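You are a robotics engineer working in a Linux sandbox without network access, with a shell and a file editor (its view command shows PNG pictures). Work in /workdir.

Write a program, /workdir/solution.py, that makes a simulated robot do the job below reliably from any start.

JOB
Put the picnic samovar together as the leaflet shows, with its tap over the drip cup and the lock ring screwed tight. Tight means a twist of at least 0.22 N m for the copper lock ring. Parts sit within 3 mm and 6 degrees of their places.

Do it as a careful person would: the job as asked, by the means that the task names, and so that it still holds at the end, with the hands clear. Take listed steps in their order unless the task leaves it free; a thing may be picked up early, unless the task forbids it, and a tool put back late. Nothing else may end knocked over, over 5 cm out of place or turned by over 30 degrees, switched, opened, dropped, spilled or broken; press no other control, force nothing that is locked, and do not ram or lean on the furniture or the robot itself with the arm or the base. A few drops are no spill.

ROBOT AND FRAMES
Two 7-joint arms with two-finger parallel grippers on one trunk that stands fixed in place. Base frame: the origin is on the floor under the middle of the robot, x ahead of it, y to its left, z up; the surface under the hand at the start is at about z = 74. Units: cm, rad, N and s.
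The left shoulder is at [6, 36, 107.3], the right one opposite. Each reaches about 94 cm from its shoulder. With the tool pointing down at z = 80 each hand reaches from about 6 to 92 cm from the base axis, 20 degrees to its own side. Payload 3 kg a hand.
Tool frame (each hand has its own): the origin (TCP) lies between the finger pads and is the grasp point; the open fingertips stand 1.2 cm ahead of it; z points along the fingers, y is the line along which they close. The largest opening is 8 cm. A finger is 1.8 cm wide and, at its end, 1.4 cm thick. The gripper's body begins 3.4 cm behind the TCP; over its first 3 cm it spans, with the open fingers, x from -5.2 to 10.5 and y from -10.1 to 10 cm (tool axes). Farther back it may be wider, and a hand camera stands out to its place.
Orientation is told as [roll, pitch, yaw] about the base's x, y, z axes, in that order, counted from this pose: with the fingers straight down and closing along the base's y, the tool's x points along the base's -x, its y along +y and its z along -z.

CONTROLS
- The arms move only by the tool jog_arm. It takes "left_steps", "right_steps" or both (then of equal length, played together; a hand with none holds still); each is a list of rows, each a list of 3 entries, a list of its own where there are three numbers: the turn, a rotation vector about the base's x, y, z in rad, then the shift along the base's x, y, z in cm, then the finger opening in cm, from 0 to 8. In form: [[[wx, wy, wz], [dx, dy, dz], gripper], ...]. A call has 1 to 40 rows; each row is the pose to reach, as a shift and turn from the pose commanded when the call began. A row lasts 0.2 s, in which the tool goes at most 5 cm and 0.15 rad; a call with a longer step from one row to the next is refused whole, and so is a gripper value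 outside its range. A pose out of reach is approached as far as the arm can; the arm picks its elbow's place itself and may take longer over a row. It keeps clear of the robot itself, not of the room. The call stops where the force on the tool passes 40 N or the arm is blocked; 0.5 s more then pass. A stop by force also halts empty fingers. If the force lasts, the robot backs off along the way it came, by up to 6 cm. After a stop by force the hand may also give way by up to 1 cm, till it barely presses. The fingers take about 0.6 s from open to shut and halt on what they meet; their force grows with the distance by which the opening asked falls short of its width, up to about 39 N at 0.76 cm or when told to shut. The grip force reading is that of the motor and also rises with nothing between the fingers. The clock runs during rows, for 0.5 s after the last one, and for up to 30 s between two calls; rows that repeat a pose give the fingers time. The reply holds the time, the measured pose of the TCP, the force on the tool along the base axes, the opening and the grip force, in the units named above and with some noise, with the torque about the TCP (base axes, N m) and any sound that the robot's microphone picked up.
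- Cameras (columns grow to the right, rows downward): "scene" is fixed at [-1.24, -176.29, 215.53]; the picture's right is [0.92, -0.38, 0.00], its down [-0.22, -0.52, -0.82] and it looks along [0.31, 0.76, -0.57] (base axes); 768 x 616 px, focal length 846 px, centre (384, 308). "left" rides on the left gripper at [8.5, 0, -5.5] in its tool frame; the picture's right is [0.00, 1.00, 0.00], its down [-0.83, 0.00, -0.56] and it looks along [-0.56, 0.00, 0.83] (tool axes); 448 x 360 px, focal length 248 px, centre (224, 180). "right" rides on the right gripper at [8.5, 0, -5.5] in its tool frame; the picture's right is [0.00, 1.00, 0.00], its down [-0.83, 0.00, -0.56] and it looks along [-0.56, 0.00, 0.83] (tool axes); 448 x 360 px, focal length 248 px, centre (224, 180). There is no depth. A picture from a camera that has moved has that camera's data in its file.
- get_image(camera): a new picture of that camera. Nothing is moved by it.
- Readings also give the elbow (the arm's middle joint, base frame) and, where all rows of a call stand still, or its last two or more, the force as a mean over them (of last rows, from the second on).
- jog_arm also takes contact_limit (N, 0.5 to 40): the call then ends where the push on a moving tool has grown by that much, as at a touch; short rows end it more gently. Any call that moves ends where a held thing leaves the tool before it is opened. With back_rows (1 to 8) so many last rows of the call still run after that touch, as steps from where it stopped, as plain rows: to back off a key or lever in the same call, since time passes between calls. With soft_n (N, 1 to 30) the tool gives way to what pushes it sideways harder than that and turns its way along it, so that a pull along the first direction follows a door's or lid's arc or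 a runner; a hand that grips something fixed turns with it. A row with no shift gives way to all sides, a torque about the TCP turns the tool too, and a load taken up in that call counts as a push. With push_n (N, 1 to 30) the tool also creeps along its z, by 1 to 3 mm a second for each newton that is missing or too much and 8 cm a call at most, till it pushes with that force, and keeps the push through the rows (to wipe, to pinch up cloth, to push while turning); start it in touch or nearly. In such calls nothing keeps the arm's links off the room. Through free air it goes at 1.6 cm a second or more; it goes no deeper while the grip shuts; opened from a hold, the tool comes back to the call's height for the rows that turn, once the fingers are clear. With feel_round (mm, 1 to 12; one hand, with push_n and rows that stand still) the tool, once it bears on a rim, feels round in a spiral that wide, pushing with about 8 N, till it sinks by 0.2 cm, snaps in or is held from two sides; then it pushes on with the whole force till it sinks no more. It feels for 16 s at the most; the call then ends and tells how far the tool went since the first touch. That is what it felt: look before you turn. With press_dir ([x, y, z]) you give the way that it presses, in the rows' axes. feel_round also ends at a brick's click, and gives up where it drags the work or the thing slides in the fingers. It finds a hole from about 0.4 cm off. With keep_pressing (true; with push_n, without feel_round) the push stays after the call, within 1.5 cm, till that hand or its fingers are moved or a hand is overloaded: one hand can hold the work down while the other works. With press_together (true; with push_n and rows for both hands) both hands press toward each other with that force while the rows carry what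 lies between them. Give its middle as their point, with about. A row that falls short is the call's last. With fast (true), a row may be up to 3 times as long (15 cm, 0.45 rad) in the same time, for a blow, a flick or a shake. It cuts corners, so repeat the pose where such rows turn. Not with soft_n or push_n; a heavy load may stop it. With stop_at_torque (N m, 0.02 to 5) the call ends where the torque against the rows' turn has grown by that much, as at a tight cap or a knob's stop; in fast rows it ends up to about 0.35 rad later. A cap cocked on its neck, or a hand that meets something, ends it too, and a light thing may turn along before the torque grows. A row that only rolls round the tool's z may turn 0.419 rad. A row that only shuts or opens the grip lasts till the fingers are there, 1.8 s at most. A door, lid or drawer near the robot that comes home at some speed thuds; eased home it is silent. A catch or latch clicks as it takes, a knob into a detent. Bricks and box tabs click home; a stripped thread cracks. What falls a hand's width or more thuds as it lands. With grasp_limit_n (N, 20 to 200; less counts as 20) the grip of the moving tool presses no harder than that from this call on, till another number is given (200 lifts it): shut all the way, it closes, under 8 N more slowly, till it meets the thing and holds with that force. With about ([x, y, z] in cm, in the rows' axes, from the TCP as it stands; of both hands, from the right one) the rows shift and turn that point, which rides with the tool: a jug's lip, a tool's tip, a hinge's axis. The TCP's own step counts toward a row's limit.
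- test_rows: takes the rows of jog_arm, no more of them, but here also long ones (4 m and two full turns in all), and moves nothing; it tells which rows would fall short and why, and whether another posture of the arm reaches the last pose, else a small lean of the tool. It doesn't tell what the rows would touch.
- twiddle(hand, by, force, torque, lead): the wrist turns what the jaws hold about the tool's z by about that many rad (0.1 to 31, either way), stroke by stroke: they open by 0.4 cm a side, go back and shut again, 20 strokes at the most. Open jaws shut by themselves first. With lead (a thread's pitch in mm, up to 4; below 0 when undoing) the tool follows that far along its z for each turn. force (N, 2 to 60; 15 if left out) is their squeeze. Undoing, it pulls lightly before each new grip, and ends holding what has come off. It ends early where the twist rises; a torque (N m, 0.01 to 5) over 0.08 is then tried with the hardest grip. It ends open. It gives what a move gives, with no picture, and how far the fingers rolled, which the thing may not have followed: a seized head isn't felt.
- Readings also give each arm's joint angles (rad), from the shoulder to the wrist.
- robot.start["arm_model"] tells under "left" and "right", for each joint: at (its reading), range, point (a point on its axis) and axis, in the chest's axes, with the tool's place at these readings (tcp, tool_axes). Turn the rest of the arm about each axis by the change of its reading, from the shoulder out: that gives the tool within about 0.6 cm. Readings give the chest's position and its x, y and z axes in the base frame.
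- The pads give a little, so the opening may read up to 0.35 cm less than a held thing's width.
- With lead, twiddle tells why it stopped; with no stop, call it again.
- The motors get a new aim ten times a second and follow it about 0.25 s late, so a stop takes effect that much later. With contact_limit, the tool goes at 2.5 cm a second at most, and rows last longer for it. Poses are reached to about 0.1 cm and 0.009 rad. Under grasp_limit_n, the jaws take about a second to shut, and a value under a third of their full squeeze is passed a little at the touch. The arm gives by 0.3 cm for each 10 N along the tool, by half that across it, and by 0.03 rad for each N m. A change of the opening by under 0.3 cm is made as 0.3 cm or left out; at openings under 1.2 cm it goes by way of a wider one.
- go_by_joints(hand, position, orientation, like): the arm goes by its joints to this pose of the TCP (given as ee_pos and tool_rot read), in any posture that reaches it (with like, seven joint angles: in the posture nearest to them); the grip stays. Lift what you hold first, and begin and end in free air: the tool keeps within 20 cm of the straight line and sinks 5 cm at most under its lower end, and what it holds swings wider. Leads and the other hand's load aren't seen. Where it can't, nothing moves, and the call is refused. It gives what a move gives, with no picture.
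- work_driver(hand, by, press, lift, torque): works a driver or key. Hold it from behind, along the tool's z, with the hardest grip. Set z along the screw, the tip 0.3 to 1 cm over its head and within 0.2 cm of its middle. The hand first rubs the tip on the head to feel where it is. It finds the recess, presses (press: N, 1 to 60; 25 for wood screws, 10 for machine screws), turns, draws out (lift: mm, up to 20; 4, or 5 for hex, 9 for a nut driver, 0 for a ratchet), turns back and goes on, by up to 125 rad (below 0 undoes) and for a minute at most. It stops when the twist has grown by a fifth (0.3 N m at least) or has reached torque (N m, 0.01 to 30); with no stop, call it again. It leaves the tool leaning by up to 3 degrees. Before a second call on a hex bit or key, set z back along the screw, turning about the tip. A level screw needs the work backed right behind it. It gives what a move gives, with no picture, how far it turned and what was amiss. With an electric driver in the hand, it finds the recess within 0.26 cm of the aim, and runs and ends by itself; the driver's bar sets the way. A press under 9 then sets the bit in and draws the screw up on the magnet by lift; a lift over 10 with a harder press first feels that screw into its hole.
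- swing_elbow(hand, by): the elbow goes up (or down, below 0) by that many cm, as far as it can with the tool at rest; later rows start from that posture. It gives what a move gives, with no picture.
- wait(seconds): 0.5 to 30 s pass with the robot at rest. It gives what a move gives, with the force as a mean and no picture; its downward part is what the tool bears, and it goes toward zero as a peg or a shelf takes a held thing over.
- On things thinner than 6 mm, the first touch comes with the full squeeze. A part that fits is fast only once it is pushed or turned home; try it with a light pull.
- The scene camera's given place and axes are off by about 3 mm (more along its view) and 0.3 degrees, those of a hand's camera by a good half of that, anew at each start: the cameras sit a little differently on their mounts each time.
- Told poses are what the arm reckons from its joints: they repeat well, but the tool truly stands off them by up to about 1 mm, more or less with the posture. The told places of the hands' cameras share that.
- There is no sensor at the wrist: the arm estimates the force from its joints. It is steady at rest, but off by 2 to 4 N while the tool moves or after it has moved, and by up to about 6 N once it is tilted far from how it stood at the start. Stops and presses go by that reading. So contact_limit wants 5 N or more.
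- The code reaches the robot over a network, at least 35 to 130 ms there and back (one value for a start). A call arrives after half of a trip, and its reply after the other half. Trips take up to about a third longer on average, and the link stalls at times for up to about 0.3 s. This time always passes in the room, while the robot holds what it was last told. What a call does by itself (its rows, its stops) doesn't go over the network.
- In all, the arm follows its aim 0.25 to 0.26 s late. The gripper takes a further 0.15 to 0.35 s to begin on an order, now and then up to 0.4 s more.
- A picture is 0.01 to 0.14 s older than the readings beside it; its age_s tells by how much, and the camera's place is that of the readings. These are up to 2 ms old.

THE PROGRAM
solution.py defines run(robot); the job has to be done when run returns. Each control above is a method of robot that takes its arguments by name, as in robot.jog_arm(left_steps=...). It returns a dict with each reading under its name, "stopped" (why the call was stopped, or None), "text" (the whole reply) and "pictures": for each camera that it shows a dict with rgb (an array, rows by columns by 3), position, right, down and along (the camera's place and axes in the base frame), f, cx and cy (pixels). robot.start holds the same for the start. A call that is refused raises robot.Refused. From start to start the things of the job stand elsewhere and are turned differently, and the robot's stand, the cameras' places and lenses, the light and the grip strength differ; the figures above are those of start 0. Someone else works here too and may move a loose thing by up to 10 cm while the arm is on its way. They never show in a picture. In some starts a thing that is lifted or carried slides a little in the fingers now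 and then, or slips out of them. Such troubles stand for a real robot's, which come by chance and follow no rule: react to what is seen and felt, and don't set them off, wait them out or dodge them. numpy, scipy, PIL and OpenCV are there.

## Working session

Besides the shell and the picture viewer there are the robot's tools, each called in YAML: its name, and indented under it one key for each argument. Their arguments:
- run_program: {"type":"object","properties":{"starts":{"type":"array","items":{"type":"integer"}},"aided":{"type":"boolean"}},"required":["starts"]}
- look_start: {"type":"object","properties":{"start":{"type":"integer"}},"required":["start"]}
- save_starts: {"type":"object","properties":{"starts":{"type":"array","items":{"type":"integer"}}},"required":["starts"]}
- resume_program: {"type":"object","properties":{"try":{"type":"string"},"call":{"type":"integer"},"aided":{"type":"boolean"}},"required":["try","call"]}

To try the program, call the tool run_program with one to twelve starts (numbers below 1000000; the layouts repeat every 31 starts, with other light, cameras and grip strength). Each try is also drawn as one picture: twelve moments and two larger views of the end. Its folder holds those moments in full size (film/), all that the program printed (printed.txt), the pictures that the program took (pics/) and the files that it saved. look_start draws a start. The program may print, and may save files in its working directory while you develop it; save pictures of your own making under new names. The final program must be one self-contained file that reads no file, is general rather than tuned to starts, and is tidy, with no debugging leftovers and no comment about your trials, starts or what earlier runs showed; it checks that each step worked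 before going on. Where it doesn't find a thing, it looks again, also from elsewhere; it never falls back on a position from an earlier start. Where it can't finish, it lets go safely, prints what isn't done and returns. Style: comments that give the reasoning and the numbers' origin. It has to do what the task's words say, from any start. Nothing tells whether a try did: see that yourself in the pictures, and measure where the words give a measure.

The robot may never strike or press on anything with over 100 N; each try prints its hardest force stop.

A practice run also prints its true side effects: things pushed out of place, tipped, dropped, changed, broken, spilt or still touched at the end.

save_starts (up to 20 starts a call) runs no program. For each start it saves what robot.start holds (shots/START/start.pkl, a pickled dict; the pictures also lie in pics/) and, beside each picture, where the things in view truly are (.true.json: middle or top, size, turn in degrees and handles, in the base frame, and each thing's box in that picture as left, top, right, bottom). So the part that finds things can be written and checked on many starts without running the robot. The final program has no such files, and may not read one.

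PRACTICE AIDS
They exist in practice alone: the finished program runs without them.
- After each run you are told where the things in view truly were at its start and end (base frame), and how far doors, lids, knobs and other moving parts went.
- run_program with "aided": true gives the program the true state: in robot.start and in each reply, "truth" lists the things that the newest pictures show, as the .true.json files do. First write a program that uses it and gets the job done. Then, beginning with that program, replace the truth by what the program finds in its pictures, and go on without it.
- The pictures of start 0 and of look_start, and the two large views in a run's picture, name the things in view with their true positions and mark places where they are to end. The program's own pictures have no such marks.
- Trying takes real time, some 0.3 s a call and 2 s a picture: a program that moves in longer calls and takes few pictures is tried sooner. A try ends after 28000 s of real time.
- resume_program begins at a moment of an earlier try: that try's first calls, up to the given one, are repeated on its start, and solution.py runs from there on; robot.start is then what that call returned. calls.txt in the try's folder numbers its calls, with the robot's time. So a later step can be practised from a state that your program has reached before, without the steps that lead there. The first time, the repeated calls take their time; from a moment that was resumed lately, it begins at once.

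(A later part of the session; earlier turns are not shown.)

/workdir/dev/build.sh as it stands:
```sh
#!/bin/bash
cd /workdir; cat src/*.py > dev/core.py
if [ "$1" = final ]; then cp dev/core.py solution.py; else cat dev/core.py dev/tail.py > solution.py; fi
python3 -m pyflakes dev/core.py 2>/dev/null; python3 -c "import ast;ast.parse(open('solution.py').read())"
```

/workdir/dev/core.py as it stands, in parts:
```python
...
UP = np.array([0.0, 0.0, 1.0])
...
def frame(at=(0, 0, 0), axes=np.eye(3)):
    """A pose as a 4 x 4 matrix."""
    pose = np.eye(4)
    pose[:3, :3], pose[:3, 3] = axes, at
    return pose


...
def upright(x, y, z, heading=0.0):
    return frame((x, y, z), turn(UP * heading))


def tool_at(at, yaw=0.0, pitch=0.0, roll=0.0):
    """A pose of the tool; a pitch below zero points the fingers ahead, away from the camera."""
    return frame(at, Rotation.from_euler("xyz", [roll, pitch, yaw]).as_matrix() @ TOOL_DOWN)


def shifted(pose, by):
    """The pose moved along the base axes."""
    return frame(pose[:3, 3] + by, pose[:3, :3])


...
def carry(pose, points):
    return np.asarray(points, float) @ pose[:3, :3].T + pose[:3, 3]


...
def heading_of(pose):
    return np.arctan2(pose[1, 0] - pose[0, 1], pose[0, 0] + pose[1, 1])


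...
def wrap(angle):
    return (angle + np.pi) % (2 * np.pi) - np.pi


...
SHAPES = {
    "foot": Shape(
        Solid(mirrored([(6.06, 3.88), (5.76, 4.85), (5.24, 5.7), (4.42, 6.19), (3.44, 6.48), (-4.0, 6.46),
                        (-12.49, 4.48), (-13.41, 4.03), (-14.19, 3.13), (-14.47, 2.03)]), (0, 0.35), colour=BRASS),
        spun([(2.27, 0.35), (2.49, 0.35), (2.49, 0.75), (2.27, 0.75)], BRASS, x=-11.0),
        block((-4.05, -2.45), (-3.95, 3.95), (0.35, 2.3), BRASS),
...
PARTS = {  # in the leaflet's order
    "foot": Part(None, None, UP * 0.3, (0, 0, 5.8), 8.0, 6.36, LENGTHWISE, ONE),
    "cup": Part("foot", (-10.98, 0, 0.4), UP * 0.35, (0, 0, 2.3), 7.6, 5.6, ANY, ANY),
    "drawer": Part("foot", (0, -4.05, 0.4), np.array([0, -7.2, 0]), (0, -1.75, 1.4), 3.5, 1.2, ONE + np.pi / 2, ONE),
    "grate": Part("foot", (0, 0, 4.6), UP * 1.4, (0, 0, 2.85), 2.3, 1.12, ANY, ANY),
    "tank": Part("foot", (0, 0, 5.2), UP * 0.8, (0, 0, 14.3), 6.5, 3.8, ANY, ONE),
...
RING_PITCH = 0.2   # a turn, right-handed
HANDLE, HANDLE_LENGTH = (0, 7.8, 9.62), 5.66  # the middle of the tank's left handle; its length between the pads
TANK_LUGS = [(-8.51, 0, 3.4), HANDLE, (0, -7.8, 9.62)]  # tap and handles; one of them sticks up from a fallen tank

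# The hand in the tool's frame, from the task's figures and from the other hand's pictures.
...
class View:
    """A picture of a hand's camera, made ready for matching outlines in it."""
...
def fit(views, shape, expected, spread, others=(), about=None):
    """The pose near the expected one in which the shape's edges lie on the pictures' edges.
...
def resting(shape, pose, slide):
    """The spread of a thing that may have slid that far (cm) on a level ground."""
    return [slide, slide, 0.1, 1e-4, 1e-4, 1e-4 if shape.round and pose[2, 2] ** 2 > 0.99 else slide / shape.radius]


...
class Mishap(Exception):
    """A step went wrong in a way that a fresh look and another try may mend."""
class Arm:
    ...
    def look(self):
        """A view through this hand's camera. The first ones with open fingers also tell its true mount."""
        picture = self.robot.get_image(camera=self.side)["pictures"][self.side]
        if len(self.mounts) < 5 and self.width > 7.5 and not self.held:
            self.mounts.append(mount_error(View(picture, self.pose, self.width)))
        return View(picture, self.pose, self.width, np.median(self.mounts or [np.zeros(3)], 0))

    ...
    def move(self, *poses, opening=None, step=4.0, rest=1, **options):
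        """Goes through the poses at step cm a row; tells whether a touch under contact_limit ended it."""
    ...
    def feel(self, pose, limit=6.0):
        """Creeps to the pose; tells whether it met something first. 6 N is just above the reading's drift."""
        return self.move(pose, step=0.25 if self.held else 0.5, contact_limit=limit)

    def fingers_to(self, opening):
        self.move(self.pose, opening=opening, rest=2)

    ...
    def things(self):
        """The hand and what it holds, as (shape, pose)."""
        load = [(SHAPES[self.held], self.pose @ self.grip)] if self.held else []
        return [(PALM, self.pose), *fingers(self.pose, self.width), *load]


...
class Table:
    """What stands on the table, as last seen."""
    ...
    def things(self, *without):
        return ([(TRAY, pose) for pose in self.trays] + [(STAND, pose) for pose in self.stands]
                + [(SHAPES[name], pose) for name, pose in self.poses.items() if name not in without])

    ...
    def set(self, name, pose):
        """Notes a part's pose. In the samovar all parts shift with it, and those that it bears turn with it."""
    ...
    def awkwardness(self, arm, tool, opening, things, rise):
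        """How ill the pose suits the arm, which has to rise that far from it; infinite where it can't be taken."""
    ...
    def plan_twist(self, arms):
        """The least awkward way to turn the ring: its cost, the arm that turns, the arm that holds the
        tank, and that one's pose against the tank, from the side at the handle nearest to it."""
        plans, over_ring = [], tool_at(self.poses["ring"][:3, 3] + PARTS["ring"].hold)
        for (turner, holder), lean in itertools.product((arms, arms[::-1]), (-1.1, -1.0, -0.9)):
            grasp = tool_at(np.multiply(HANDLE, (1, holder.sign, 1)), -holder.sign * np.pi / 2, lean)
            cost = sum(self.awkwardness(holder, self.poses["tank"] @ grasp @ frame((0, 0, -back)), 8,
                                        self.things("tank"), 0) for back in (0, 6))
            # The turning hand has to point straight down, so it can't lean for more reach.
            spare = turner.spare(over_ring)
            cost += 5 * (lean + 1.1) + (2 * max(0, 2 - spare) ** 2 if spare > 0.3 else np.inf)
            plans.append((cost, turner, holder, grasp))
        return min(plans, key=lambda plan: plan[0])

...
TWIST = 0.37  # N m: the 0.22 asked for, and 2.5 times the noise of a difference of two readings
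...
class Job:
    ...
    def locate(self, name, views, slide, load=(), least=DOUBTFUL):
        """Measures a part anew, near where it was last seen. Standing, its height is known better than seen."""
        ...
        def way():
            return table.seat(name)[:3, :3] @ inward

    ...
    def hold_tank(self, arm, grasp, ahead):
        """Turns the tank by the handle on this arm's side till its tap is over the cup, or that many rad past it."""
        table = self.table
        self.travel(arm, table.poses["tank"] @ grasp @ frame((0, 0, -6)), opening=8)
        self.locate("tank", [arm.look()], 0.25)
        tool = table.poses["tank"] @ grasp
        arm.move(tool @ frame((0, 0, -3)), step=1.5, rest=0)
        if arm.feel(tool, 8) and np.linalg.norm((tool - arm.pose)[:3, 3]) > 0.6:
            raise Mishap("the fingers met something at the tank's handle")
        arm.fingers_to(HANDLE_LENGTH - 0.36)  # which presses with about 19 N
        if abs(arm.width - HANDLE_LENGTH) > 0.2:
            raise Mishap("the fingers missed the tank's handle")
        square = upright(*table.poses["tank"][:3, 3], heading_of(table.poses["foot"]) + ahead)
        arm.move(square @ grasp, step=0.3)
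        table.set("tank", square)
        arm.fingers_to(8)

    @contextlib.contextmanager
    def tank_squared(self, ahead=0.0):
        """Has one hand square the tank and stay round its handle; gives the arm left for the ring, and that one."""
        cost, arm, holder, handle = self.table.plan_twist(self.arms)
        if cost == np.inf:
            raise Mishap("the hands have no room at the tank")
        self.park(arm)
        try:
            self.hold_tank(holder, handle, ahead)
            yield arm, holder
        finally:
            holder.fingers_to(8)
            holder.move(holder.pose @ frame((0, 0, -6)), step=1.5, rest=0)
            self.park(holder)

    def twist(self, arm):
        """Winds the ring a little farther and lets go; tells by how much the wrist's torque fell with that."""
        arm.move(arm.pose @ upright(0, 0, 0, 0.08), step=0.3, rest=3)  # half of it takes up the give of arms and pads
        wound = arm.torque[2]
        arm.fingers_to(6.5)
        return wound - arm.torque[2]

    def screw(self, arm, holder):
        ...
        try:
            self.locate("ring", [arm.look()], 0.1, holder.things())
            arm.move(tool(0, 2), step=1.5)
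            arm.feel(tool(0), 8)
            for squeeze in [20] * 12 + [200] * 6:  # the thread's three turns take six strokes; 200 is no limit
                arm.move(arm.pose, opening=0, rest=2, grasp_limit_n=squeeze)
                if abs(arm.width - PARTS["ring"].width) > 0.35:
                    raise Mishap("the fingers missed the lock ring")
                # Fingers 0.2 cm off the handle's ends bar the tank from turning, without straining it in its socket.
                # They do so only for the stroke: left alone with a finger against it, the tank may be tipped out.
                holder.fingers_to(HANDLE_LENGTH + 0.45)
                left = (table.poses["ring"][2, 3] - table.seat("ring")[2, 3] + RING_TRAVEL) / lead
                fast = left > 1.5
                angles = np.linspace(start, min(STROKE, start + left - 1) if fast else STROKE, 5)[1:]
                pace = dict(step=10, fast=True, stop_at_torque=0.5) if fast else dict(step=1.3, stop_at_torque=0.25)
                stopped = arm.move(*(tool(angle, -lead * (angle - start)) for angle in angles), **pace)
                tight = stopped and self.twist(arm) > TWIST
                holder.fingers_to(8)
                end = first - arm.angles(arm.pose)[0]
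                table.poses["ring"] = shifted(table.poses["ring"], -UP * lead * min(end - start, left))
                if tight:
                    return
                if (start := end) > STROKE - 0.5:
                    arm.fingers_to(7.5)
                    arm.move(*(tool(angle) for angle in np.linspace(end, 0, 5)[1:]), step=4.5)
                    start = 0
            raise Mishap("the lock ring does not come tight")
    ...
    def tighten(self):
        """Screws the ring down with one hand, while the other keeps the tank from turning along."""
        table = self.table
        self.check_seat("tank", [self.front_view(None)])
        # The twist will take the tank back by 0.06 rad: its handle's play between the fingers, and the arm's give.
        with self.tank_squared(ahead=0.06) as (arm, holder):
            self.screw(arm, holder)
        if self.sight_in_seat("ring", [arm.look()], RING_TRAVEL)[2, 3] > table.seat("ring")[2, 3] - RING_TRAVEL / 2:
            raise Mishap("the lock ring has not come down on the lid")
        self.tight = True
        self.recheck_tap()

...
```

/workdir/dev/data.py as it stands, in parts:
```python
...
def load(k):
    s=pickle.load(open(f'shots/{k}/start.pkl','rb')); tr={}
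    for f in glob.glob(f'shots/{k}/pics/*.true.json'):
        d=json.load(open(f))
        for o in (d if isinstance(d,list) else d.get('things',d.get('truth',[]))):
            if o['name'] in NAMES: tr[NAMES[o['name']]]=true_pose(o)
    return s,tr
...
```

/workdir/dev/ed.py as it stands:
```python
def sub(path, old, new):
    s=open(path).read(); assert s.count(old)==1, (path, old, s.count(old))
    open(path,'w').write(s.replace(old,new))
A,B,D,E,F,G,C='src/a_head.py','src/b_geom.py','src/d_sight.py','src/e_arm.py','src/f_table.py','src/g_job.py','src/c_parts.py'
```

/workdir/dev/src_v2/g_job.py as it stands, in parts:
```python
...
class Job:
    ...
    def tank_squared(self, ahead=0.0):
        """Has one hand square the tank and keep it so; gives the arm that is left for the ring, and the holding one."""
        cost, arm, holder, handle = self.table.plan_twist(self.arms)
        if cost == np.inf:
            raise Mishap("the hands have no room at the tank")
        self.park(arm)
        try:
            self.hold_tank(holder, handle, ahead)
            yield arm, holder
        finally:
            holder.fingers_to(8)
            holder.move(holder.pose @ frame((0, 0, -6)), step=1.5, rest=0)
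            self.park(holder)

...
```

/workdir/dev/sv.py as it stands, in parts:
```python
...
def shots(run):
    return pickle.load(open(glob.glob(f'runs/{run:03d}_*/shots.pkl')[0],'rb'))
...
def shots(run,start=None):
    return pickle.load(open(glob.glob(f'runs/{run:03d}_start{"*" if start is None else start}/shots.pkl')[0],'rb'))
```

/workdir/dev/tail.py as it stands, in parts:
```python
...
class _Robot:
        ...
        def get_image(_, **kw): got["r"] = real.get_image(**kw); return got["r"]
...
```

```bash
cd /workdir && awk '/TIGHTEN/{t=1} t{print} /TAKE_STOCK/&&t{exit}' runs/078_start82/log.txt | cut -c1-290 | head -80
```

```text
[198   339] TIGHTEN
[199   341]   jog_ l 4  [63.12, 5.85, 100.93] [0.002, -0.005, -0.309] F [0.5, 1.1, -1.6] w 8.0 0.0   tank=-18[75.53  1.81 79.2 ]t0 key=-16[67.5  4.4 81.8]t0
[200   342]   jog_ l 2  [63.29, 5.8, 101.12] [0.002, -0.002, -0.31] F [0.0, 2.9, -1.3] w 8.0 0.1   tank=-18[75.53  1.81 79.2 ]t0 key=-16[67.5  4.4 81.8]t0
[201   342]   look 51 left
[201   342]     fit foot [51] s0.1 sup 0.73 sh 0.49 n474 [75.51  1.88 73.92] h-17.8 t0.0 d[-0.08  0.02 -0.08] ERR [ 0.03 -0.13 -0.08] h0.2 tt0
[201   342]     fit tank [51] s0.15 sup 0.36 sh 0.68 n610 [75.49  1.72 79.15] h-27.9 t0.3 d[-0.01 -0.16 -0.05] ERR [-0.04 -0.09 -0.05] h-9.9 tt0
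[201   342]     fit tank [51] s0.15 sup 0.61 sh 0.66 n597 [75.43  1.73 79.08] h-17.9 t0.4 d[-0.08 -0.15 -0.12] ERR [-0.1  -0.08 -0.12] h0.1 tt0
[201   342]     fit tank [51] s0.15 sup 0.62 sh 0.65 n589 [75.43  1.74 79.08] h-17.7 t0.3 d[-0.08 -0.14 -0.12] ERR [-0.1  -0.07 -0.12] h0.3 tt0
[201   342]     fit tank [51] s0.15 sup 0.61 sh 0.68 n612 [75.43  1.75 79.08] h-17.6 t0.3 d[-0.08 -0.13 -0.12] ERR [-0.1  -0.06 -0.12] h0.4 tt0
[201   342]     fit tank [51] s0.15 sup 0.41 sh 0.67 n605 [75.47  1.75 79.08] h-10.2 t0.1 d[-0.03 -0.14 -0.12] ERR [-0.05 -0.07 -0.12] h7.8 tt0
[201   342] CHECK_SEAT tank off [-0.05 -0.11  0.  ] askew 0.2
[202   346]   jog_ l 11  [46.0, 40.03, 104.98] [-0.002, 0.002, 0.002] F [1.5, 0.1, -3.0] w 8.0 0.1   tank=-18[75.53  1.81 79.2 ]t0 key=-16[67.5  4.4 81.8]t0
[203   347]   jog_ l 2  [46.03, 39.99, 104.97] [0.0, 0.004, 0.002] F [1.3, 0.1, -2.7] w 8.0 0.1   tank=-18[75.53  1.81 79.2 ]t0 key=-16[67.5  4.4 81.8]t0
[203   347] HOLD_TANK right  
[204   351]   jog_ r 14  [71.34, -10.69, 92.79] [0.006, -1.096, 1.256] F [0.0, 0.8, 0.6] w 8.0 0.1   tank=-18[75.53  1.81 79.2 ]t0 key=-16[67.5  4.4 81.8]t0
[205   352]   jog_ r 2  [71.54, -10.83, 91.71] [0.004, -1.103, 1.258] F [2.1, 0.2, -0.7] w 8.0 0.1   tank=-18[75.53  1.81 79.2 ]t0 key=-16[67.5  4.4 81.8]t0
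[206   352]   look 52 right
[206   352]     fit tank [52] s0.25 sup 0.54 sh 0.82 n449 [75.59  1.84 79.13] h-16.8 t0.0 d[ 0.16  0.09 -0.07] ERR [ 0.06  0.03 -0.07] h1.2 tt0
[207   353]   jog_ r 3  [72.57, -8.19, 90.17] [-0.012, -1.101, 1.293] F [1.0, -1.0, -0.8] w 8.0 0.0   tank=-18[75.53  1.81 79.2 ]t0 key=-16[67.5  4.4 81.8]t0
[208   355]   jog_ r 7 {'contact_limit': 8} [73.31, -5.58, 88.84] [0.0, -1.101, 1.276] F [0.3, -1.1, -0.4] w 8.0 0.0   tank=-18[75.53  1.81 79.2 ]t0 key=-16[67.5  4.4 81.8]t0
[209   356]   jog_ r 3  [73.37, -5.66, 88.78] [-0.002, -1.101, 1.278] F [0.3, 0.3, -1.7] w 5.05 0.1 stopped in row 2 (right hand): the held thing left the tool; the commanded pose is now the measured one ['heard: thud'] tank=46[96.69 -0.84 69.6 ]t126 key=61[98.1  2.2 79.6]t132
[209   356] MISHAP in hold_tank the right arm was held up: stopped in row 2 (right hand): the held thing left the tool; the commanded pose is now the measured one
[210   358]   jog_ r 3  [73.37, -5.65, 88.79] [-0.002, -1.101, 1.278] F [0.3, 0.2, -1.8] w 7.95 0.1   tank=74[99.89  2.26 64.2 ]t123 key=-116[101.9  -5.2  73.4]t87
[211   360]   jog_ r 5  [71.79, -10.77, 91.48] [-0.002, -1.101, 1.278] F [0.6, 0.2, -1.5] w 7.95 0.1   tank=74[99.89  2.26 64.2 ]t123 key=-116[101.9  -5.2  73.4]t87
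[212   360]   jog_ r 1  [71.8, -10.77, 93.07] [-0.002, -1.101, 1.278] F [1.4, 0.5, -2.0] w 7.95 0.1   tank=74[99.89  2.26 64.2 ]t123 key=-116[101.9  -5.2  73.4]t87
[213   364]   jog_ r 15  [46.01, -40.03, 104.98] [-0.002, -0.005, -0.005] F [0.4, 0.2, -0.3] w 7.95 0.1   tank=74[99.89  2.26 64.2 ]t123 key=-116[101.9  -5.2  73.4]t87
[214   365]   jog_ r 2  [46.01, -39.95, 104.93] [0.003, 0.005, 0.005] F [0.3, 0.2, 0.4] w 7.95 0.1   tank=74[99.89  2.26 64.2 ]t123 key=-116[101.9  -5.2  73.4]t87
[214   365] MISHAP in tighten the right arm was held up: stopped in row 2 (right hand): the held thing left the tool; the commanded pose is now the measured one
[214   365] FREE_HANDS
[215   366]   jog_ l 2  [46.03, 39.96, 104.98] [0.0, 0.004, 0.002] F [1.1, 1.9, 0.5] w 8.0 0.0   tank=74[99.89  2.26 64.2 ]t123 key=-116[101.9  -5.2  73.4]t87
[216   367]   jog_ r 2  [46.02, -39.94, 104.93] [0.003, 0.005, 0.005] F [0.3, 0.2, 0.4] w 7.95 0.1   tank=74[99.89  2.26 64.2 ]t123 key=-116[101.9  -5.2  73.4]t87
[216   367] TAKE_STOCK
```

View /workdir/runs/078_start82/film.png

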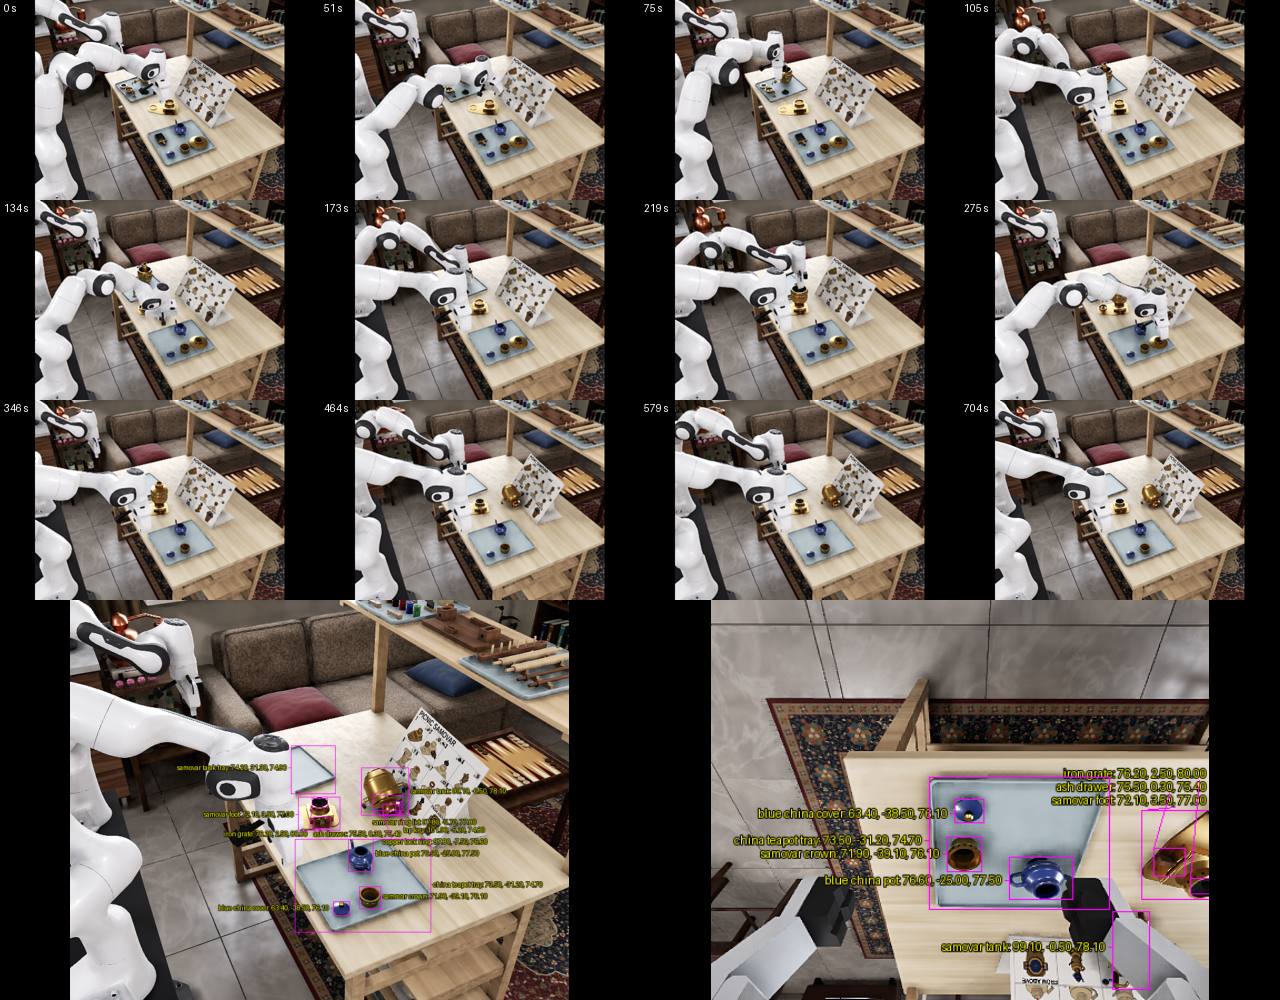

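```bash
cd /workdir && cat > dev/probe5.py <<'EOF'

def _probe(self):
    T = self.table; R = self.robot
    arm = self.arms[0] if MODE == "tap" else self.arms[1]
    tank = _TRUTH["tank"][0].copy()
    if MODE == "tap": grasp, width, wide = tool_at((-8.51, 0, 3.4), 0, -1.0), 1.96, 5
    else: grasp, width, wide = tool_at((0, -7.8, 9.62), np.pi / 2, -1.1), 5.66, 8
    tool = tank @ grasp
    arm.move(shifted(tool @ frame((0, 0, -8)), UP * 10), opening=wide)
    arm.move(tool @ frame((0, 0, -6)), step=2)
    arm.look()
    arm.move(tool @ frame((0, 0, -3)), step=1.5, rest=0); arm.feel(tool, 8)
    R.get_image(camera="scene")
    def state():
        t, k = _TRUTH["tank"], _TRUTH["key"]
        return np.r_[t[0][:2, 3], np.degrees(heading_of(t[0])), t[1], np.degrees(wrap(heading_of(k[0]) - heading_of(t[0])))]
    last = state(); print("start", last); jolts = 0
    rng = np.random.default_rng(1)
    for k in range(COUNT):
        off = frame(rng.normal(0, 0.1, 3) * [1, 0.5, 1])
        try:
            arm.move(tool @ off, step=0.5)
            arm.fingers_to(width - 0.36); w = arm.width
            arm.fingers_to(width + 0.45)
            arm.move(tank @ upright(0, 0, 0, 0.06 * (-1) ** k) @ grasp @ off, step=0.1)
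            R.wait(seconds=8)
            arm.fingers_to(wide)
        except Mishap as e: print(k, e)
        now = state()
        if np.abs(now - last)[:2].max() > 0.35 or abs(now[2] - np.degrees(heading_of(tank))) > 6 or now[3] > 1 or abs(now[4] - last[4]) > 4:
            jolts += 1; print("JOLT", k, now)
        last = now
        if now[3] > 10: break
    print("cycles", k + 1, "jolts", jolts, "width", w, "end", last)
_jrun = _probe
_SPY[:] = ["tank", "key"]
EOF
cat dev/core.py dev/tail.py > solution.py; echo 'MODE="handle"; COUNT=20' >> solution.py; cat dev/probe5.py >> solution.py
```

```text
(no output)
```

resume_program:
  try: "078_start82"
  call: 203
  aided: true

```text
start 82: the program ran to its end; ended at 764 s after 126 calls; force stops 0; side effects: none; picture: runs/079_start82/film.png
truly, at the start (base frame, cm): samovar foot middle [77.9, 1.0, 77.0], turned -121.0 degrees; ash drawer middle [63.5, -26.5, 75.6], turned -91.0 degrees; samovar tank middle [76.8, 35.7, 82.5], turned -83.0 degrees; iron grate middle [74.2, 22.8, 76.0], turned -83.0 degrees; samovar ring lid middle [81.9, -37.3, 75.9], turned -91.0 degrees; tap key middle [65.2, 21.7, 77.2], turned -83.0 degrees; brass drip cup middle [63.9, 28.6, 75.9], turned -83.0 degrees; samovar crown middle [71.9, -39.1, 76.1], turned -91.0 degrees; blue china cover middle [63.4, -38.5, 76.1], turned -91.0 degrees; blue china pot middle [76.6, -25.0, 77.5], turned -91.0 degrees; copper lock ring middle [62.6, 37.0, 75.2], turned -83.0 degrees; china teapot tray middle [73.5, -31.2, 74.7], turned -91.0 degrees; samovar tank tray middle [74.2, 31.3, 74.9], turned -83.0 degrees; samovar leaflet middle [103.6, -8.0, 87.3], turned -85.0 degrees
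truly, at the end (base frame, cm): samovar foot middle [71.6, 3.2, 77.0], turned -107.0 degrees; samovar tank middle [72.9, 2.9, 87.1], turned -110.0 degrees; iron grate middle [75.5, 2.0, 80.0], turned -129.0 degrees; samovar ring lid middle [75.6, 1.8, 91.2], turned -47.0 degrees; tap key middle [67.7, 4.8, 84.4], turned -151.0 degrees; brass drip cup middle [65.2, 5.2, 75.7], turned -85.0 degrees; samovar crown middle [71.9, -39.1, 76.1], turned -91.0 degrees; blue china cover middle [63.4, -38.5, 76.1], turned -91.0 degrees; blue china pot middle [76.6, -25.0, 77.5], turned -91.0 degrees; copper lock ring middle [75.7, 1.8, 93.7], turned -119.0 degrees; china teapot tray middle [73.5, -31.2, 74.7], turned -91.0 degrees; samovar leaflet middle [103.6, -8.0, 87.3], turned -85.0 degrees; samovar tank tray middle [74.2, 31.3, 74.9], turned -83.0 degrees
start [ 75.53   1.81 -18.     0.     2.  ]
JOLT 11 [ 75.66   2.   -27.     0.   -43.  ]
cycles 20 jolts 1 width 5.67 end [ 75.6    1.92 -20.     0.   -41.  ]
calls 126 time 764.1 pictures 1
```

```bash
cd /workdir; tail -1 runs/079_start82/log.txt; sed -n 70,82p runs/079_start82/log.txt | cut -c1-220; sed -i 's/^MODE="handle"; COUNT=20/MODE="tap"; COUNT=100/' solution.py
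```

```text
[126   764] END 1114 s real
[ 71   578]   wait r 0 {'seconds': 8} [73.58, -5.93, 88.64] [0.002, -1.098, 1.316] F [0.5, 1.2, -1.7] w 6.08 0.1   tank=-15[75.57  1.86 79.2 ]t0 key=-21[67.3  4.  81.8]t0
[ 72   580]   jog_ r 3  [73.58, -5.93, 88.64] [0.002, -1.098, 1.316] F [0.5, 1.2, -1.6] w 7.98 0.0   tank=-15[75.57  1.86 79.2 ]t0 key=-21[67.3  4.  81.8]t0
[ 73   581]   jog_ r 6  [73.15, -5.64, 88.6] [0.002, -1.098, 1.26] F [1.1, 0.4, 0.5] w 7.98 0.1   tank=-15[75.57  1.86 79.2 ]t0 key=-21[67.3  4.  81.8]t0
[ 74   583]   jog_ r 3  [73.13, -5.62, 88.63] [0.007, -1.098, 1.251] F [2.7, 2.1, -0.2] w 5.65 16.6   tank=-17[75.34  1.86 79.2 ]t0 key=-25[67.3  4.3 81.8]t0
[ 75   585]   jog_ r 3  [73.13, -5.62, 88.63] [-0.011, -1.098, 1.267] F [1.0, 1.4, -0.2] w 6.06 0.0   tank=-17[75.34  1.86 79.2 ]t0 key=-25[67.3  4.3 81.8]t0
[ 76   590]   jog_ r 22  [72.64, -5.53, 88.56] [0.01, -1.107, 1.188] F [2.2, -0.8, -2.6] w 6.08 0.1   tank=-27[75.76  2.6  78.6 ]t5 key=-62[68.2  6.3 81.8]t5
[ 77   598]   wait r 0 {'seconds': 8} [72.64, -5.52, 88.55] [0.01, -1.107, 1.188] F [2.3, -0.6, -2.7] w 6.08 0.0   tank=-27[75.76  2.7  78.6 ]t5 key=-61[68.1  6.3 81.8]t5
[ 78   600]   jog_ r 3  [72.64, -5.52, 88.55] [0.01, -1.107, 1.188] F [2.5, -0.5, -1.3] w 7.96 0.1   tank=-27[75.66  2.   79.2 ]t0 key=-70[68.1  5.9 81.8]t1
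[ 79   602]   jog_ r 6  [73.2, -5.56, 88.88] [0.0, -1.1, 1.257] F [0.6, 0.3, -1.4] w 7.96 0.1   tank=-26[75.68  2.04 79.2 ]t0 key=-70[68.1  5.8 81.8]t0
[ 80   604]   jog_ r 3  [73.2, -5.57, 88.89] [-0.001, -1.1, 1.258] F [1.7, 0.2, -1.3] w 5.65 17.6   tank=-19[75.71  1.97 79.2 ]t0 key=-61[67.8  4.8 81.8]t0
[ 81   605]   jog_ r 3  [73.2, -5.57, 88.89] [-0.001, -1.1, 1.258] F [1.8, 0.0, -1.3] w 6.15 0.0   tank=-19[75.71  1.97 79.2 ]t0 key=-61[67.8  4.8 81.8]t0
[ 82   610]   jog_ r 21  [73.59, -5.65, 88.87] [0.0, -1.1, 1.311] F [0.4, 0.6, -0.6] w 6.17 0.7   tank=-18[75.73  1.91 79.2 ]t0 key=-60[67.7  4.6 81.8]t0
[ 83   619]   wait r 0 {'seconds': 8} [73.59, -5.65, 88.87] [0.0, -1.1, 1.311] F [0.4, 0.5, -0.7] w 6.17 0.1   tank=-18[75.73  1.91 79.2 ]t0 key=-60[67.7  4.6 81.8]t0
```

resume_program:
  try: "078_start82"
  call: 203
  aided: true

```text
start 82: the program ran to its end; ended at 2401 s after 606 calls; force stops 0; side effects: none; picture: runs/080_start82/film.png
truly, at the start (base frame, cm): samovar foot middle [77.9, 1.0, 77.0], turned -121.0 degrees; ash drawer middle [63.5, -26.5, 75.6], turned -91.0 degrees; samovar tank middle [76.8, 35.7, 82.5], turned -83.0 degrees; iron grate middle [74.2, 22.8, 76.0], turned -83.0 degrees; samovar ring lid middle [81.9, -37.3, 75.9], turned -91.0 degrees; tap key middle [65.2, 21.7, 77.2], turned -83.0 degrees; brass drip cup middle [63.9, 28.6, 75.9], turned -83.0 degrees; samovar crown middle [71.9, -39.1, 76.1], turned -91.0 degrees; blue china cover middle [63.4, -38.5, 76.1], turned -91.0 degrees; blue china pot middle [76.6, -25.0, 77.5], turned -91.0 degrees; copper lock ring middle [62.6, 37.0, 75.2], turned -83.0 degrees; china teapot tray middle [73.5, -31.2, 74.7], turned -91.0 degrees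; samovar tank tray middle [74.2, 31.3, 74.9], turned -83.0 degrees; samovar leaflet middle [103.6, -8.0, 87.3], turned -85.0 degrees
truly, at the end (base frame, cm): samovar foot middle [71.8, 3.0, 77.0], turned -107.0 degrees; ash drawer middle [75.1, -0.3, 75.4], turned -108.0 degrees; samovar tank middle [73.3, 2.7, 87.1], turned -111.0 degrees; samovar ring lid middle [76.0, 1.7, 91.2], turned -55.0 degrees; tap key middle [68.0, 4.7, 84.4], turned -119.0 degrees; brass drip cup middle [65.3, 5.0, 75.7], turned -91.0 degrees; samovar crown middle [71.9, -39.1, 76.1], turned -91.0 degrees; blue china cover middle [63.4, -38.5, 76.1], turned -91.0 degrees; blue china pot middle [76.6, -25.0, 77.5], turned -91.0 degrees; copper lock ring middle [76.0, 1.7, 93.7], turned -119.0 degrees; samovar tank tray middle [74.2, 31.3, 74.9], turned -83.0 degrees; samovar leaflet middle [103.6, -8.0, 87.3], turned -85.0 degrees; china teapot tray middle [73.5, -31.2, 74.7], turned -91.0 degrees
start [ 75.53   1.81 -18.     0.     2.  ]
JOLT 0 [ 75.63   1.71 -18.     0.    -9.  ]
JOLT 5 [ 75.58   1.77 -21.     0.   -13.  ]
JOLT 11 [ 75.9    1.82 -20.     0.   -16.  ]
JOLT 12 [ 75.86   1.81 -16.     0.   -11.  ]
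JOLT 64 [ 75.84   1.66 -17.     0.   -14.  ]
cycles 100 jolts 5 width 1.95 end [ 75.98   1.67 -21.     0.    -8.  ]
calls 606 time 2401.2 pictures 1
```

```bash
cd /workdir; cp dev/solution_v2.py solution.py; grep -o "tank=[^k]*" runs/080_start82/log.txt | grep -o "\]t[0-9]*" | sort | uniq -c; sed -n 1,13p runs/080_start82/log.txt | cut -c1-200; sed -n 70,82p runs/080_start82/log.txt | cut -c1-200; ls runs/080_start82/pics runs/080_start82/film
```

```text
    603 ]t0
      1 ]t1
[  1   351]   jog_ l 11  [61.03, 6.51, 96.88] [0.0, -1.0, -0.321] F [2.7, -0.2, -2.0] w 4.99 0.0   tank=-18[75.53  1.81 79.2 ]t0
[  2   354]   jog_ l 7  [62.65, 5.94, 85.91] [0.003, -0.998, -0.316] F [2.1, 2.6, -2.4] w 4.99 0.1   tank=-18[75.53  1.81 79.2 ]t0
[  3   354]   look 0 left
[  4   355]   jog_ l 3  [65.02, 5.24, 84.19] [0.005, -0.998, -0.318] F [1.1, -0.7, -3.8] w 4.99 0.1   tank=-18[75.53  1.81 79.2 ]t0 key=-16[67.5  4.4 81.8]t0
[  5   357]   jog_ l 8 {'contact_limit': 8} [67.43, 4.47, 82.6] [0.002, -1.007, -0.314] F [1.7, -1.8, -1.9] w 4.99 0.0   tank=-18[75.53  1.81 79.2 ]t0 key=-16[67.5  4.4 81.8]t0
[  7   358]   jog_ l 2  [67.44, 4.47, 82.61] [0.005, -0.998, -0.316] F [2.6, -0.4, -3.1] w 4.99 0.2   tank=-18[75.53  1.81 79.2 ]t0 key=-16[67.5  4.4 81.8]t0
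[  8   361]   jog_ l 3  [67.44, 4.48, 82.53] [0.004, -0.998, -0.314] F [1.2, 1.0, -2.0] w 1.95 16.5   tank=-19[75.81  1.77 79.1 ]t1 key=-29[67.7  4.6 82. ]t1
[  9   362]   jog_ l 3  [67.45, 4.47, 82.58] [0.004, -0.998, -0.314] F [2.6, -0.4, -1.5] w 2.44 0.1   tank=-19[75.61  1.77 79.2 ]t0 key=-29[67.7  4.6 81.8]t1
[ 10   367]   jog_ l 20  [67.3, 3.98, 82.55] [-0.01, -0.996, -0.248] F [1.1, -0.8, -3.3] w 2.44 0.1   tank=-18[75.63  1.71 79.2 ]t0 key=-27[67.6  4.3 81.8]t0
[ 11   375]   wait r 0 {'seconds': 8} [45.92, -40.03, 104.92] [-0.003, 0.002, -0.002] F [0.4, 0.6, -0.6] w 7.5 0.1   tank=-18[75.63  1.71 79.2 ]t0 key=-27[67.6  4.3 81.8]t0
[ 12   377]   jog_ l 3  [67.31, 3.99, 82.55] [-0.01, -0.996, -0.248] F [1.2, -0.9, -3.4] w 5.05 0.0   tank=-18[75.63  1.71 79.2 ]t0 key=-27[67.6  4.3 81.8]t0
[ 13   379]   jog_ l 5  [67.58, 4.44, 82.67] [0.004, -1.004, -0.319] F [2.7, -0.8, -3.9] w 5.05 0.0   tank=-18[75.63  1.71 79.2 ]t0 key=-27[67.6  4.3 81.8]t0
[ 14   381]   jog_ l 3  [67.57, 4.44, 82.67] [0.004, -1.004, -0.319] F [2.7, 0.1, -3.9] w 1.95 16.8   tank=-19[75.61  1.77 79.2 ]t0 key=-30[67.6  4.6 81.8]t0
[ 71   580]   wait r 0 {'seconds': 8} [45.92, -40.03, 104.92] [-0.003, 0.002, -0.002] F [0.8, 0.9, 0.2] w 7.5 0.1   tank=-17[75.84  1.76 79.2 ]t0 key=-29[67.7  4.2 81.8]t0
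[ 72   582]   jog_ l 3  [67.13, 3.97, 82.39] [0.003, -0.999, -0.262] F [2.3, 0.4, -3.5] w 4.96 0.0   tank=-17[75.84  1.76 79.2 ]t0 key=-29[67.7  4.2 81.8]t0
[ 73   583]   jog_ l 5  [67.42, 4.52, 82.45] [0.005, -0.998, -0.314] F [2.1, -1.3, -4.2] w 4.96 0.1   tank=-17[75.84  1.76 79.2 ]t0 key=-29[67.7  4.2 81.8]t0
[ 74   586]   jog_ l 3  [67.41, 4.52, 82.46] [0.003, -0.998, -0.313] F [0.1, -1.6, -5.4] w 1.95 17.2   tank=-19[75.91  1.77 79.2 ]t0 key=-35[67.8  4.5 81.8]t0
[ 75   587]   jog_ l 3  [67.41, 4.52, 82.46] [0.003, -0.998, -0.313] F [0.2, -1.6, -5.3] w 2.44 0.1   tank=-19[75.91  1.77 79.2 ]t0 key=-35[67.8  4.5 81.8]t0
[ 76   592]   jog_ l 23  [67.57, 4.97, 82.33] [0.003, -0.998, -0.375] F [2.3, -0.1, -3.0] w 2.46 0.0   tank=-20[75.9   1.82 79.2 ]t0 key=-36[67.9  4.7 81.8]t0
[ 77   601]   wait r 0 {'seconds': 8} [45.92, -40.03, 104.92] [-0.003, 0.002, -0.002] F [0.2, 0.6, 0.3] w 7.5 0.0   tank=-20[75.9   1.82 79.2 ]t0 key=-36[67.9  4.7 81.8]t0
[ 78   603]   jog_ l 3  [67.56, 4.96, 82.33] [0.003, -0.998, -0.375] F [2.4, 0.2, -2.9] w 4.95 0.0   tank=-20[75.9   1.82 79.2 ]t0 key=-36[67.9  4.7 81.8]t0
[ 79   604]   jog_ l 5  [67.46, 4.32, 82.66] [0.0, -0.998, -0.314] F [3.0, -1.3, -3.6] w 4.95 0.2   tank=-20[75.9   1.82 79.2 ]t0 key=-36[67.9  4.7 81.8]t0
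[ 80   606]   jog_ l 3  [67.46, 4.32, 82.65] [0.002, -0.998, -0.316] F [2.7, -1.6, -3.0] w 1.95 16.9   tank=-18[75.83  1.81 79.2 ]t0 key=-29[67.8  4.4 81.8]t0
[ 81   608]   jog_ l 3  [67.46, 4.32, 82.64] [0.0, -1.007, -0.314] F [2.9, -1.3, -2.8] w 2.44 0.1   tank=-18[75.83  1.81 79.2 ]t0 key=-29[67.8  4.4 81.8]t0
[ 82   613]   jog_ l 22  [67.25, 3.9, 82.62] [-0.007, -0.997, -0.248] F [0.8, -0.3, -3.7] w 2.48 0.0   tank=-16[75.86  1.81 79.2 ]t0 key=-27[67.7  4.2 81.8]t0
[ 83   622]   wait r 0 {'seconds': 8} [45.93, -40.02, 104.92] [-0.003, 0.002, -0.002] F [0.0, 1.9, -0.1] w 7.5 0.1   tank=-16[75.86  1.81 79.2 ]t0 key=-27[67.7  4.2 81.8]t0
runs/080_start82/film:
00_346s.png
01_397s.png
02_498s.png
03_592s.png
04_704s.png
05_875s.png
06_1032s.png
07_1280s.png
08_1501s.png
09_1759s.png
10_2166s.png
11_2401s.png

runs/080_start82/pics:
241_left.json
241_left.png
244_scene.json
244_scene.png
```

View /workdir/runs/080_start82/pics/241_left.png

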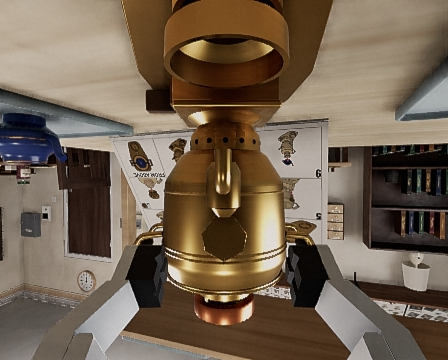

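View /workdir/runs/080_start82/pics/244_scene.png

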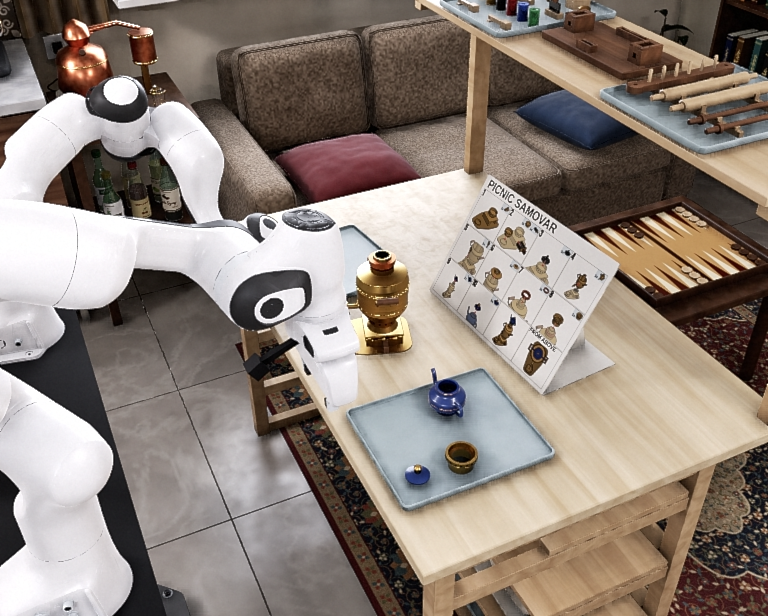

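```bash
cd /workdir && grep -n "HANDLE" src/*.py | cut -c1-120; python3 - <<'EOF'
import sys; sys.path.append('/workdir/dev')
from ed import *
sub(C, '''HANDLE, HANDLE_LENGTH = (0, 7.8, 9.62), 5.66  # the middle of the tank's left handle; its length between the pads
TANK_LUGS = [(-8.51, 0, 3.4), HANDLE, (0, -7.8, 9.62)]  # tap and handles; one of them sticks up from a fallen tank
''', '''TAP, TAP_WIDTH = (-8.51, 0, 3.4), 1.96  # the middle of the tap's body; its width between the pads
TANK_LUGS = [TAP, (0, 7.8, 9.62), (0, -7.8, 9.62)]  # tap and handles; one of them sticks up from a fallen tank
''')
sub(F, '''        tank, and that one's pose against the tank, from the side at the handle nearest to it."""
        plans, over_ring = [], tool_at(self.poses["ring"][:3, 3] + PARTS["ring"].hold)
        for (turner, holder), lean in itertools.product((arms, arms[::-1]), (-1.1, -1.0, -0.9)):
            grasp = tool_at(np.multiply(HANDLE, (1, holder.sign, 1)), -holder.sign * np.pi / 2, lean)
            cost = sum(self.awkwardness(holder, self.poses["tank"] @ grasp @ frame((0, 0, -back)), 8,
                                        self.things("tank"), 0) for back in (0, 6))
            # The turning hand has to point straight down, so it can't lean for more reach.
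            spare = turner.spare(over_ring)
            cost += 5 * (lean + 1.1) + (2 * max(0, 2 - spare) ** 2 if spare > 0.3 else np.inf)
''', '''        tank, and that one's pose against the tank: at the tap, leaning so far as to stay under the other hand."""
        plans, over_ring = [], tool_at(self.poses["ring"][:3, 3] + PARTS["ring"].hold)
        for (turner, holder), lean in itertools.product((arms, arms[::-1]), (-1.0, -0.9)):
            grasp = tool_at(TAP, 0, lean)
            tool = self.poses["tank"] @ grasp
            cost = sum(self.awkwardness(holder, tool @ frame((0, 0, -back)), 8, self.things(), 0) for back in (0, 6))
            # The holding wrist is best on its own side, out of the other arm's way.
            cost += 0.1 * max(0, turner.sign * carry(tool, (0, 0, -holder.WRIST_BACK))[1]) ** 2
            # The turning hand has to point straight down, so it can't lean for more reach.
            spare = turner.spare(over_ring)
            cost += 5 * (lean + 1.0) + (2 * max(0, 2 - spare) ** 2 if spare > 0.3 else np.inf)
''')
sub(G, '''        """Turns the tank by the handle on this arm's side till its tap is over the cup, or that many rad past it."""
''', '''        """Turns the tank by its tap till that is over the cup, or that many rad past it.

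        The tap sits low, so a push there doesn't tip the tank as one at a handle would. The fingers then stay
        0.2 cm off it on both sides: they bar the tank from turning, but don't strain it in its socket."""
''')
sub(G, '''        self.locate("tank", [arm.look()], 0.25)
''', '''        self.locate("tank", [arm.look()], 0.1)
''')
sub(G, '''            raise Mishap("the fingers met something at the tank's handle")
        arm.fingers_to(HANDLE_LENGTH - 0.36)  # which presses with about 19 N
        if abs(arm.width - HANDLE_LENGTH) > 0.2:
            raise Mishap("the fingers missed the tank's handle")
''', '''            raise Mishap("the fingers met something at the tap")
        for gap in (0.45, -0.36):  # the last, short step touches gently, and presses with about 17 N
            arm.fingers_to(TAP_WIDTH + gap)
        if abs(arm.width - TAP_WIDTH) > 0.22:
            raise Mishap("the fingers missed the tap")
''')
sub(G, '''        table.set("tank", square)
        arm.fingers_to(8)
''', '''        table.set("tank", square)
        arm.fingers_to(TAP_WIDTH + 0.45)
''')
sub(G,  '''        """Has one hand square the tank and stay round its handle; gives the arm left for the ring, and that one."""''',
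'''        """Has one hand square the tank and keep it so; gives the arm that is left for the ring, and the holding one."""''')
sub(G, '''                # Fingers 0.2 cm off the handle's ends bar the tank from turning, without straining it in its socket.
                # They do so only for the stroke: left alone with a finger against it, the tank may be tipped out.
                holder.fingers_to(HANDLE_LENGTH + 0.45)
''', '')
sub(G, '''                tight = stopped and self.twist(arm) > TWIST
                holder.fingers_to(8)
''', '''                tight = stopped and self.twist(arm) > TWIST
''')
sub(G, "its handle's play between the fingers", "its tap's play between the fingers")
EOF
sh dev/build.sh; awk 'length>121' dev/core.py; cat dev/sv.py | head -30
python3 - <<'EOF'
import sys; sys.path.append('/workdir/dev')
import pickle, numpy as np
from core import *
np.set_printoptions(suppress=True, precision=2)
s=pickle.load(open('/workdir/runs/080_start82/shots.pkl','rb'))[0]
S=pickle.load(open('/workdir/runs/078_start82/shots.pkl','rb'))[52]
T=Table(); T.poses=S['poses']; T.trays=S['trays']; T.stands=S['stands']; T.seated=S['seated']
m=[x['mount'] for x in pickle.load(open('/workdir/runs/078_start82/shots.pkl','rb')) if x['cam']=='left'][-1]
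v=View(s['picture'],s['tool'],s['width'],m)
p=T.poses['tank']; seen=fit([v],SHAPES['tank'],p,resting(SHAPES['tank'],p,0.1),T.things('tank'))
print(seen.support,seen.share,seen.pose[:3,3],np.degrees(heading_of(seen.pose)),p[:3,3], s['truth']['tank'][0][:3,3])
EOF
```

```text
src/c_parts.py:106:HANDLE, HANDLE_LENGTH = (0, 7.8, 9.62), 5.66  # the middle of the tank's left handle; its length betw
src/c_parts.py:107:TANK_LUGS = [(-8.51, 0, 3.4), HANDLE, (0, -7.8, 9.62)]  # tap and handles; one of them sticks up from
src/f_table.py:453:            grasp = tool_at(np.multiply(HANDLE, (1, holder.sign, 1)), -holder.sign * np.pi / 2, lean)
src/g_job.py:533:        arm.fingers_to(HANDLE_LENGTH - 0.36)  # which presses with about 19 N
src/g_job.py:534:        if abs(arm.width - HANDLE_LENGTH) > 0.2:
src/g_job.py:586:                holder.fingers_to(HANDLE_LENGTH + 0.45)
from data import *
import glob
def shots(run):
    return pickle.load(open(glob.glob(f'runs/{run:03d}_*/shots.pkl')[0],'rb'))
def vw(s):
    v=View(s['picture'],s['tool'],s['width'],s['mount']); v.raw=s['picture']['rgb']; return v
def show(run,idx,out='dev/a.png',size=(620,480),names=None,truth=False,crop=False):
    S=shots(run); ims=[]
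    for i in idx:
        s=S[i]; v=vw(s); P=dict(s['poses'])
        if s['held']: P[s['held']]=s['tool']@s['grip']
        for n,p,_ in s['fits']:
            if n in SHAPES: P[n]=p
        if truth: P.update({n:t[0] for n,t in s['truth'].items()})
        th=[(SHAPES[n],p) for n,p in P.items() if names is None or n in names]
        im=overlay(v,th,size=size,crop=crop,others=[(SHAPES[n],p) for n,p in P.items() if names is not None and n not in names]) if th else cv2.resize(v.raw,None,fx=size[0]/448,fy=size[0]/448)[::-1,::-1].copy()
        cv2.putText(im,f'{i} c{s["call"]}',(4,16),0,0.5,(255,255,0),1); ims.append(im)
    return ims

def shots(run,start=None):
    return pickle.load(open(glob.glob(f'runs/{run:03d}_start{"*" if start is None else start}/shots.pkl')[0],'rb'))
0.5069651422264941 0.6429809358752167 [75.42  1.69 79.13] -17.603992515648795 [75.43  1.75 79.2 ] [75.53  1.81 79.2 ]
```

```bash
cd /workdir && sh dev/build.sh && echo '_SPY[:] = ["tank", "key"]' >> solution.py
```

```text
(no output)
```

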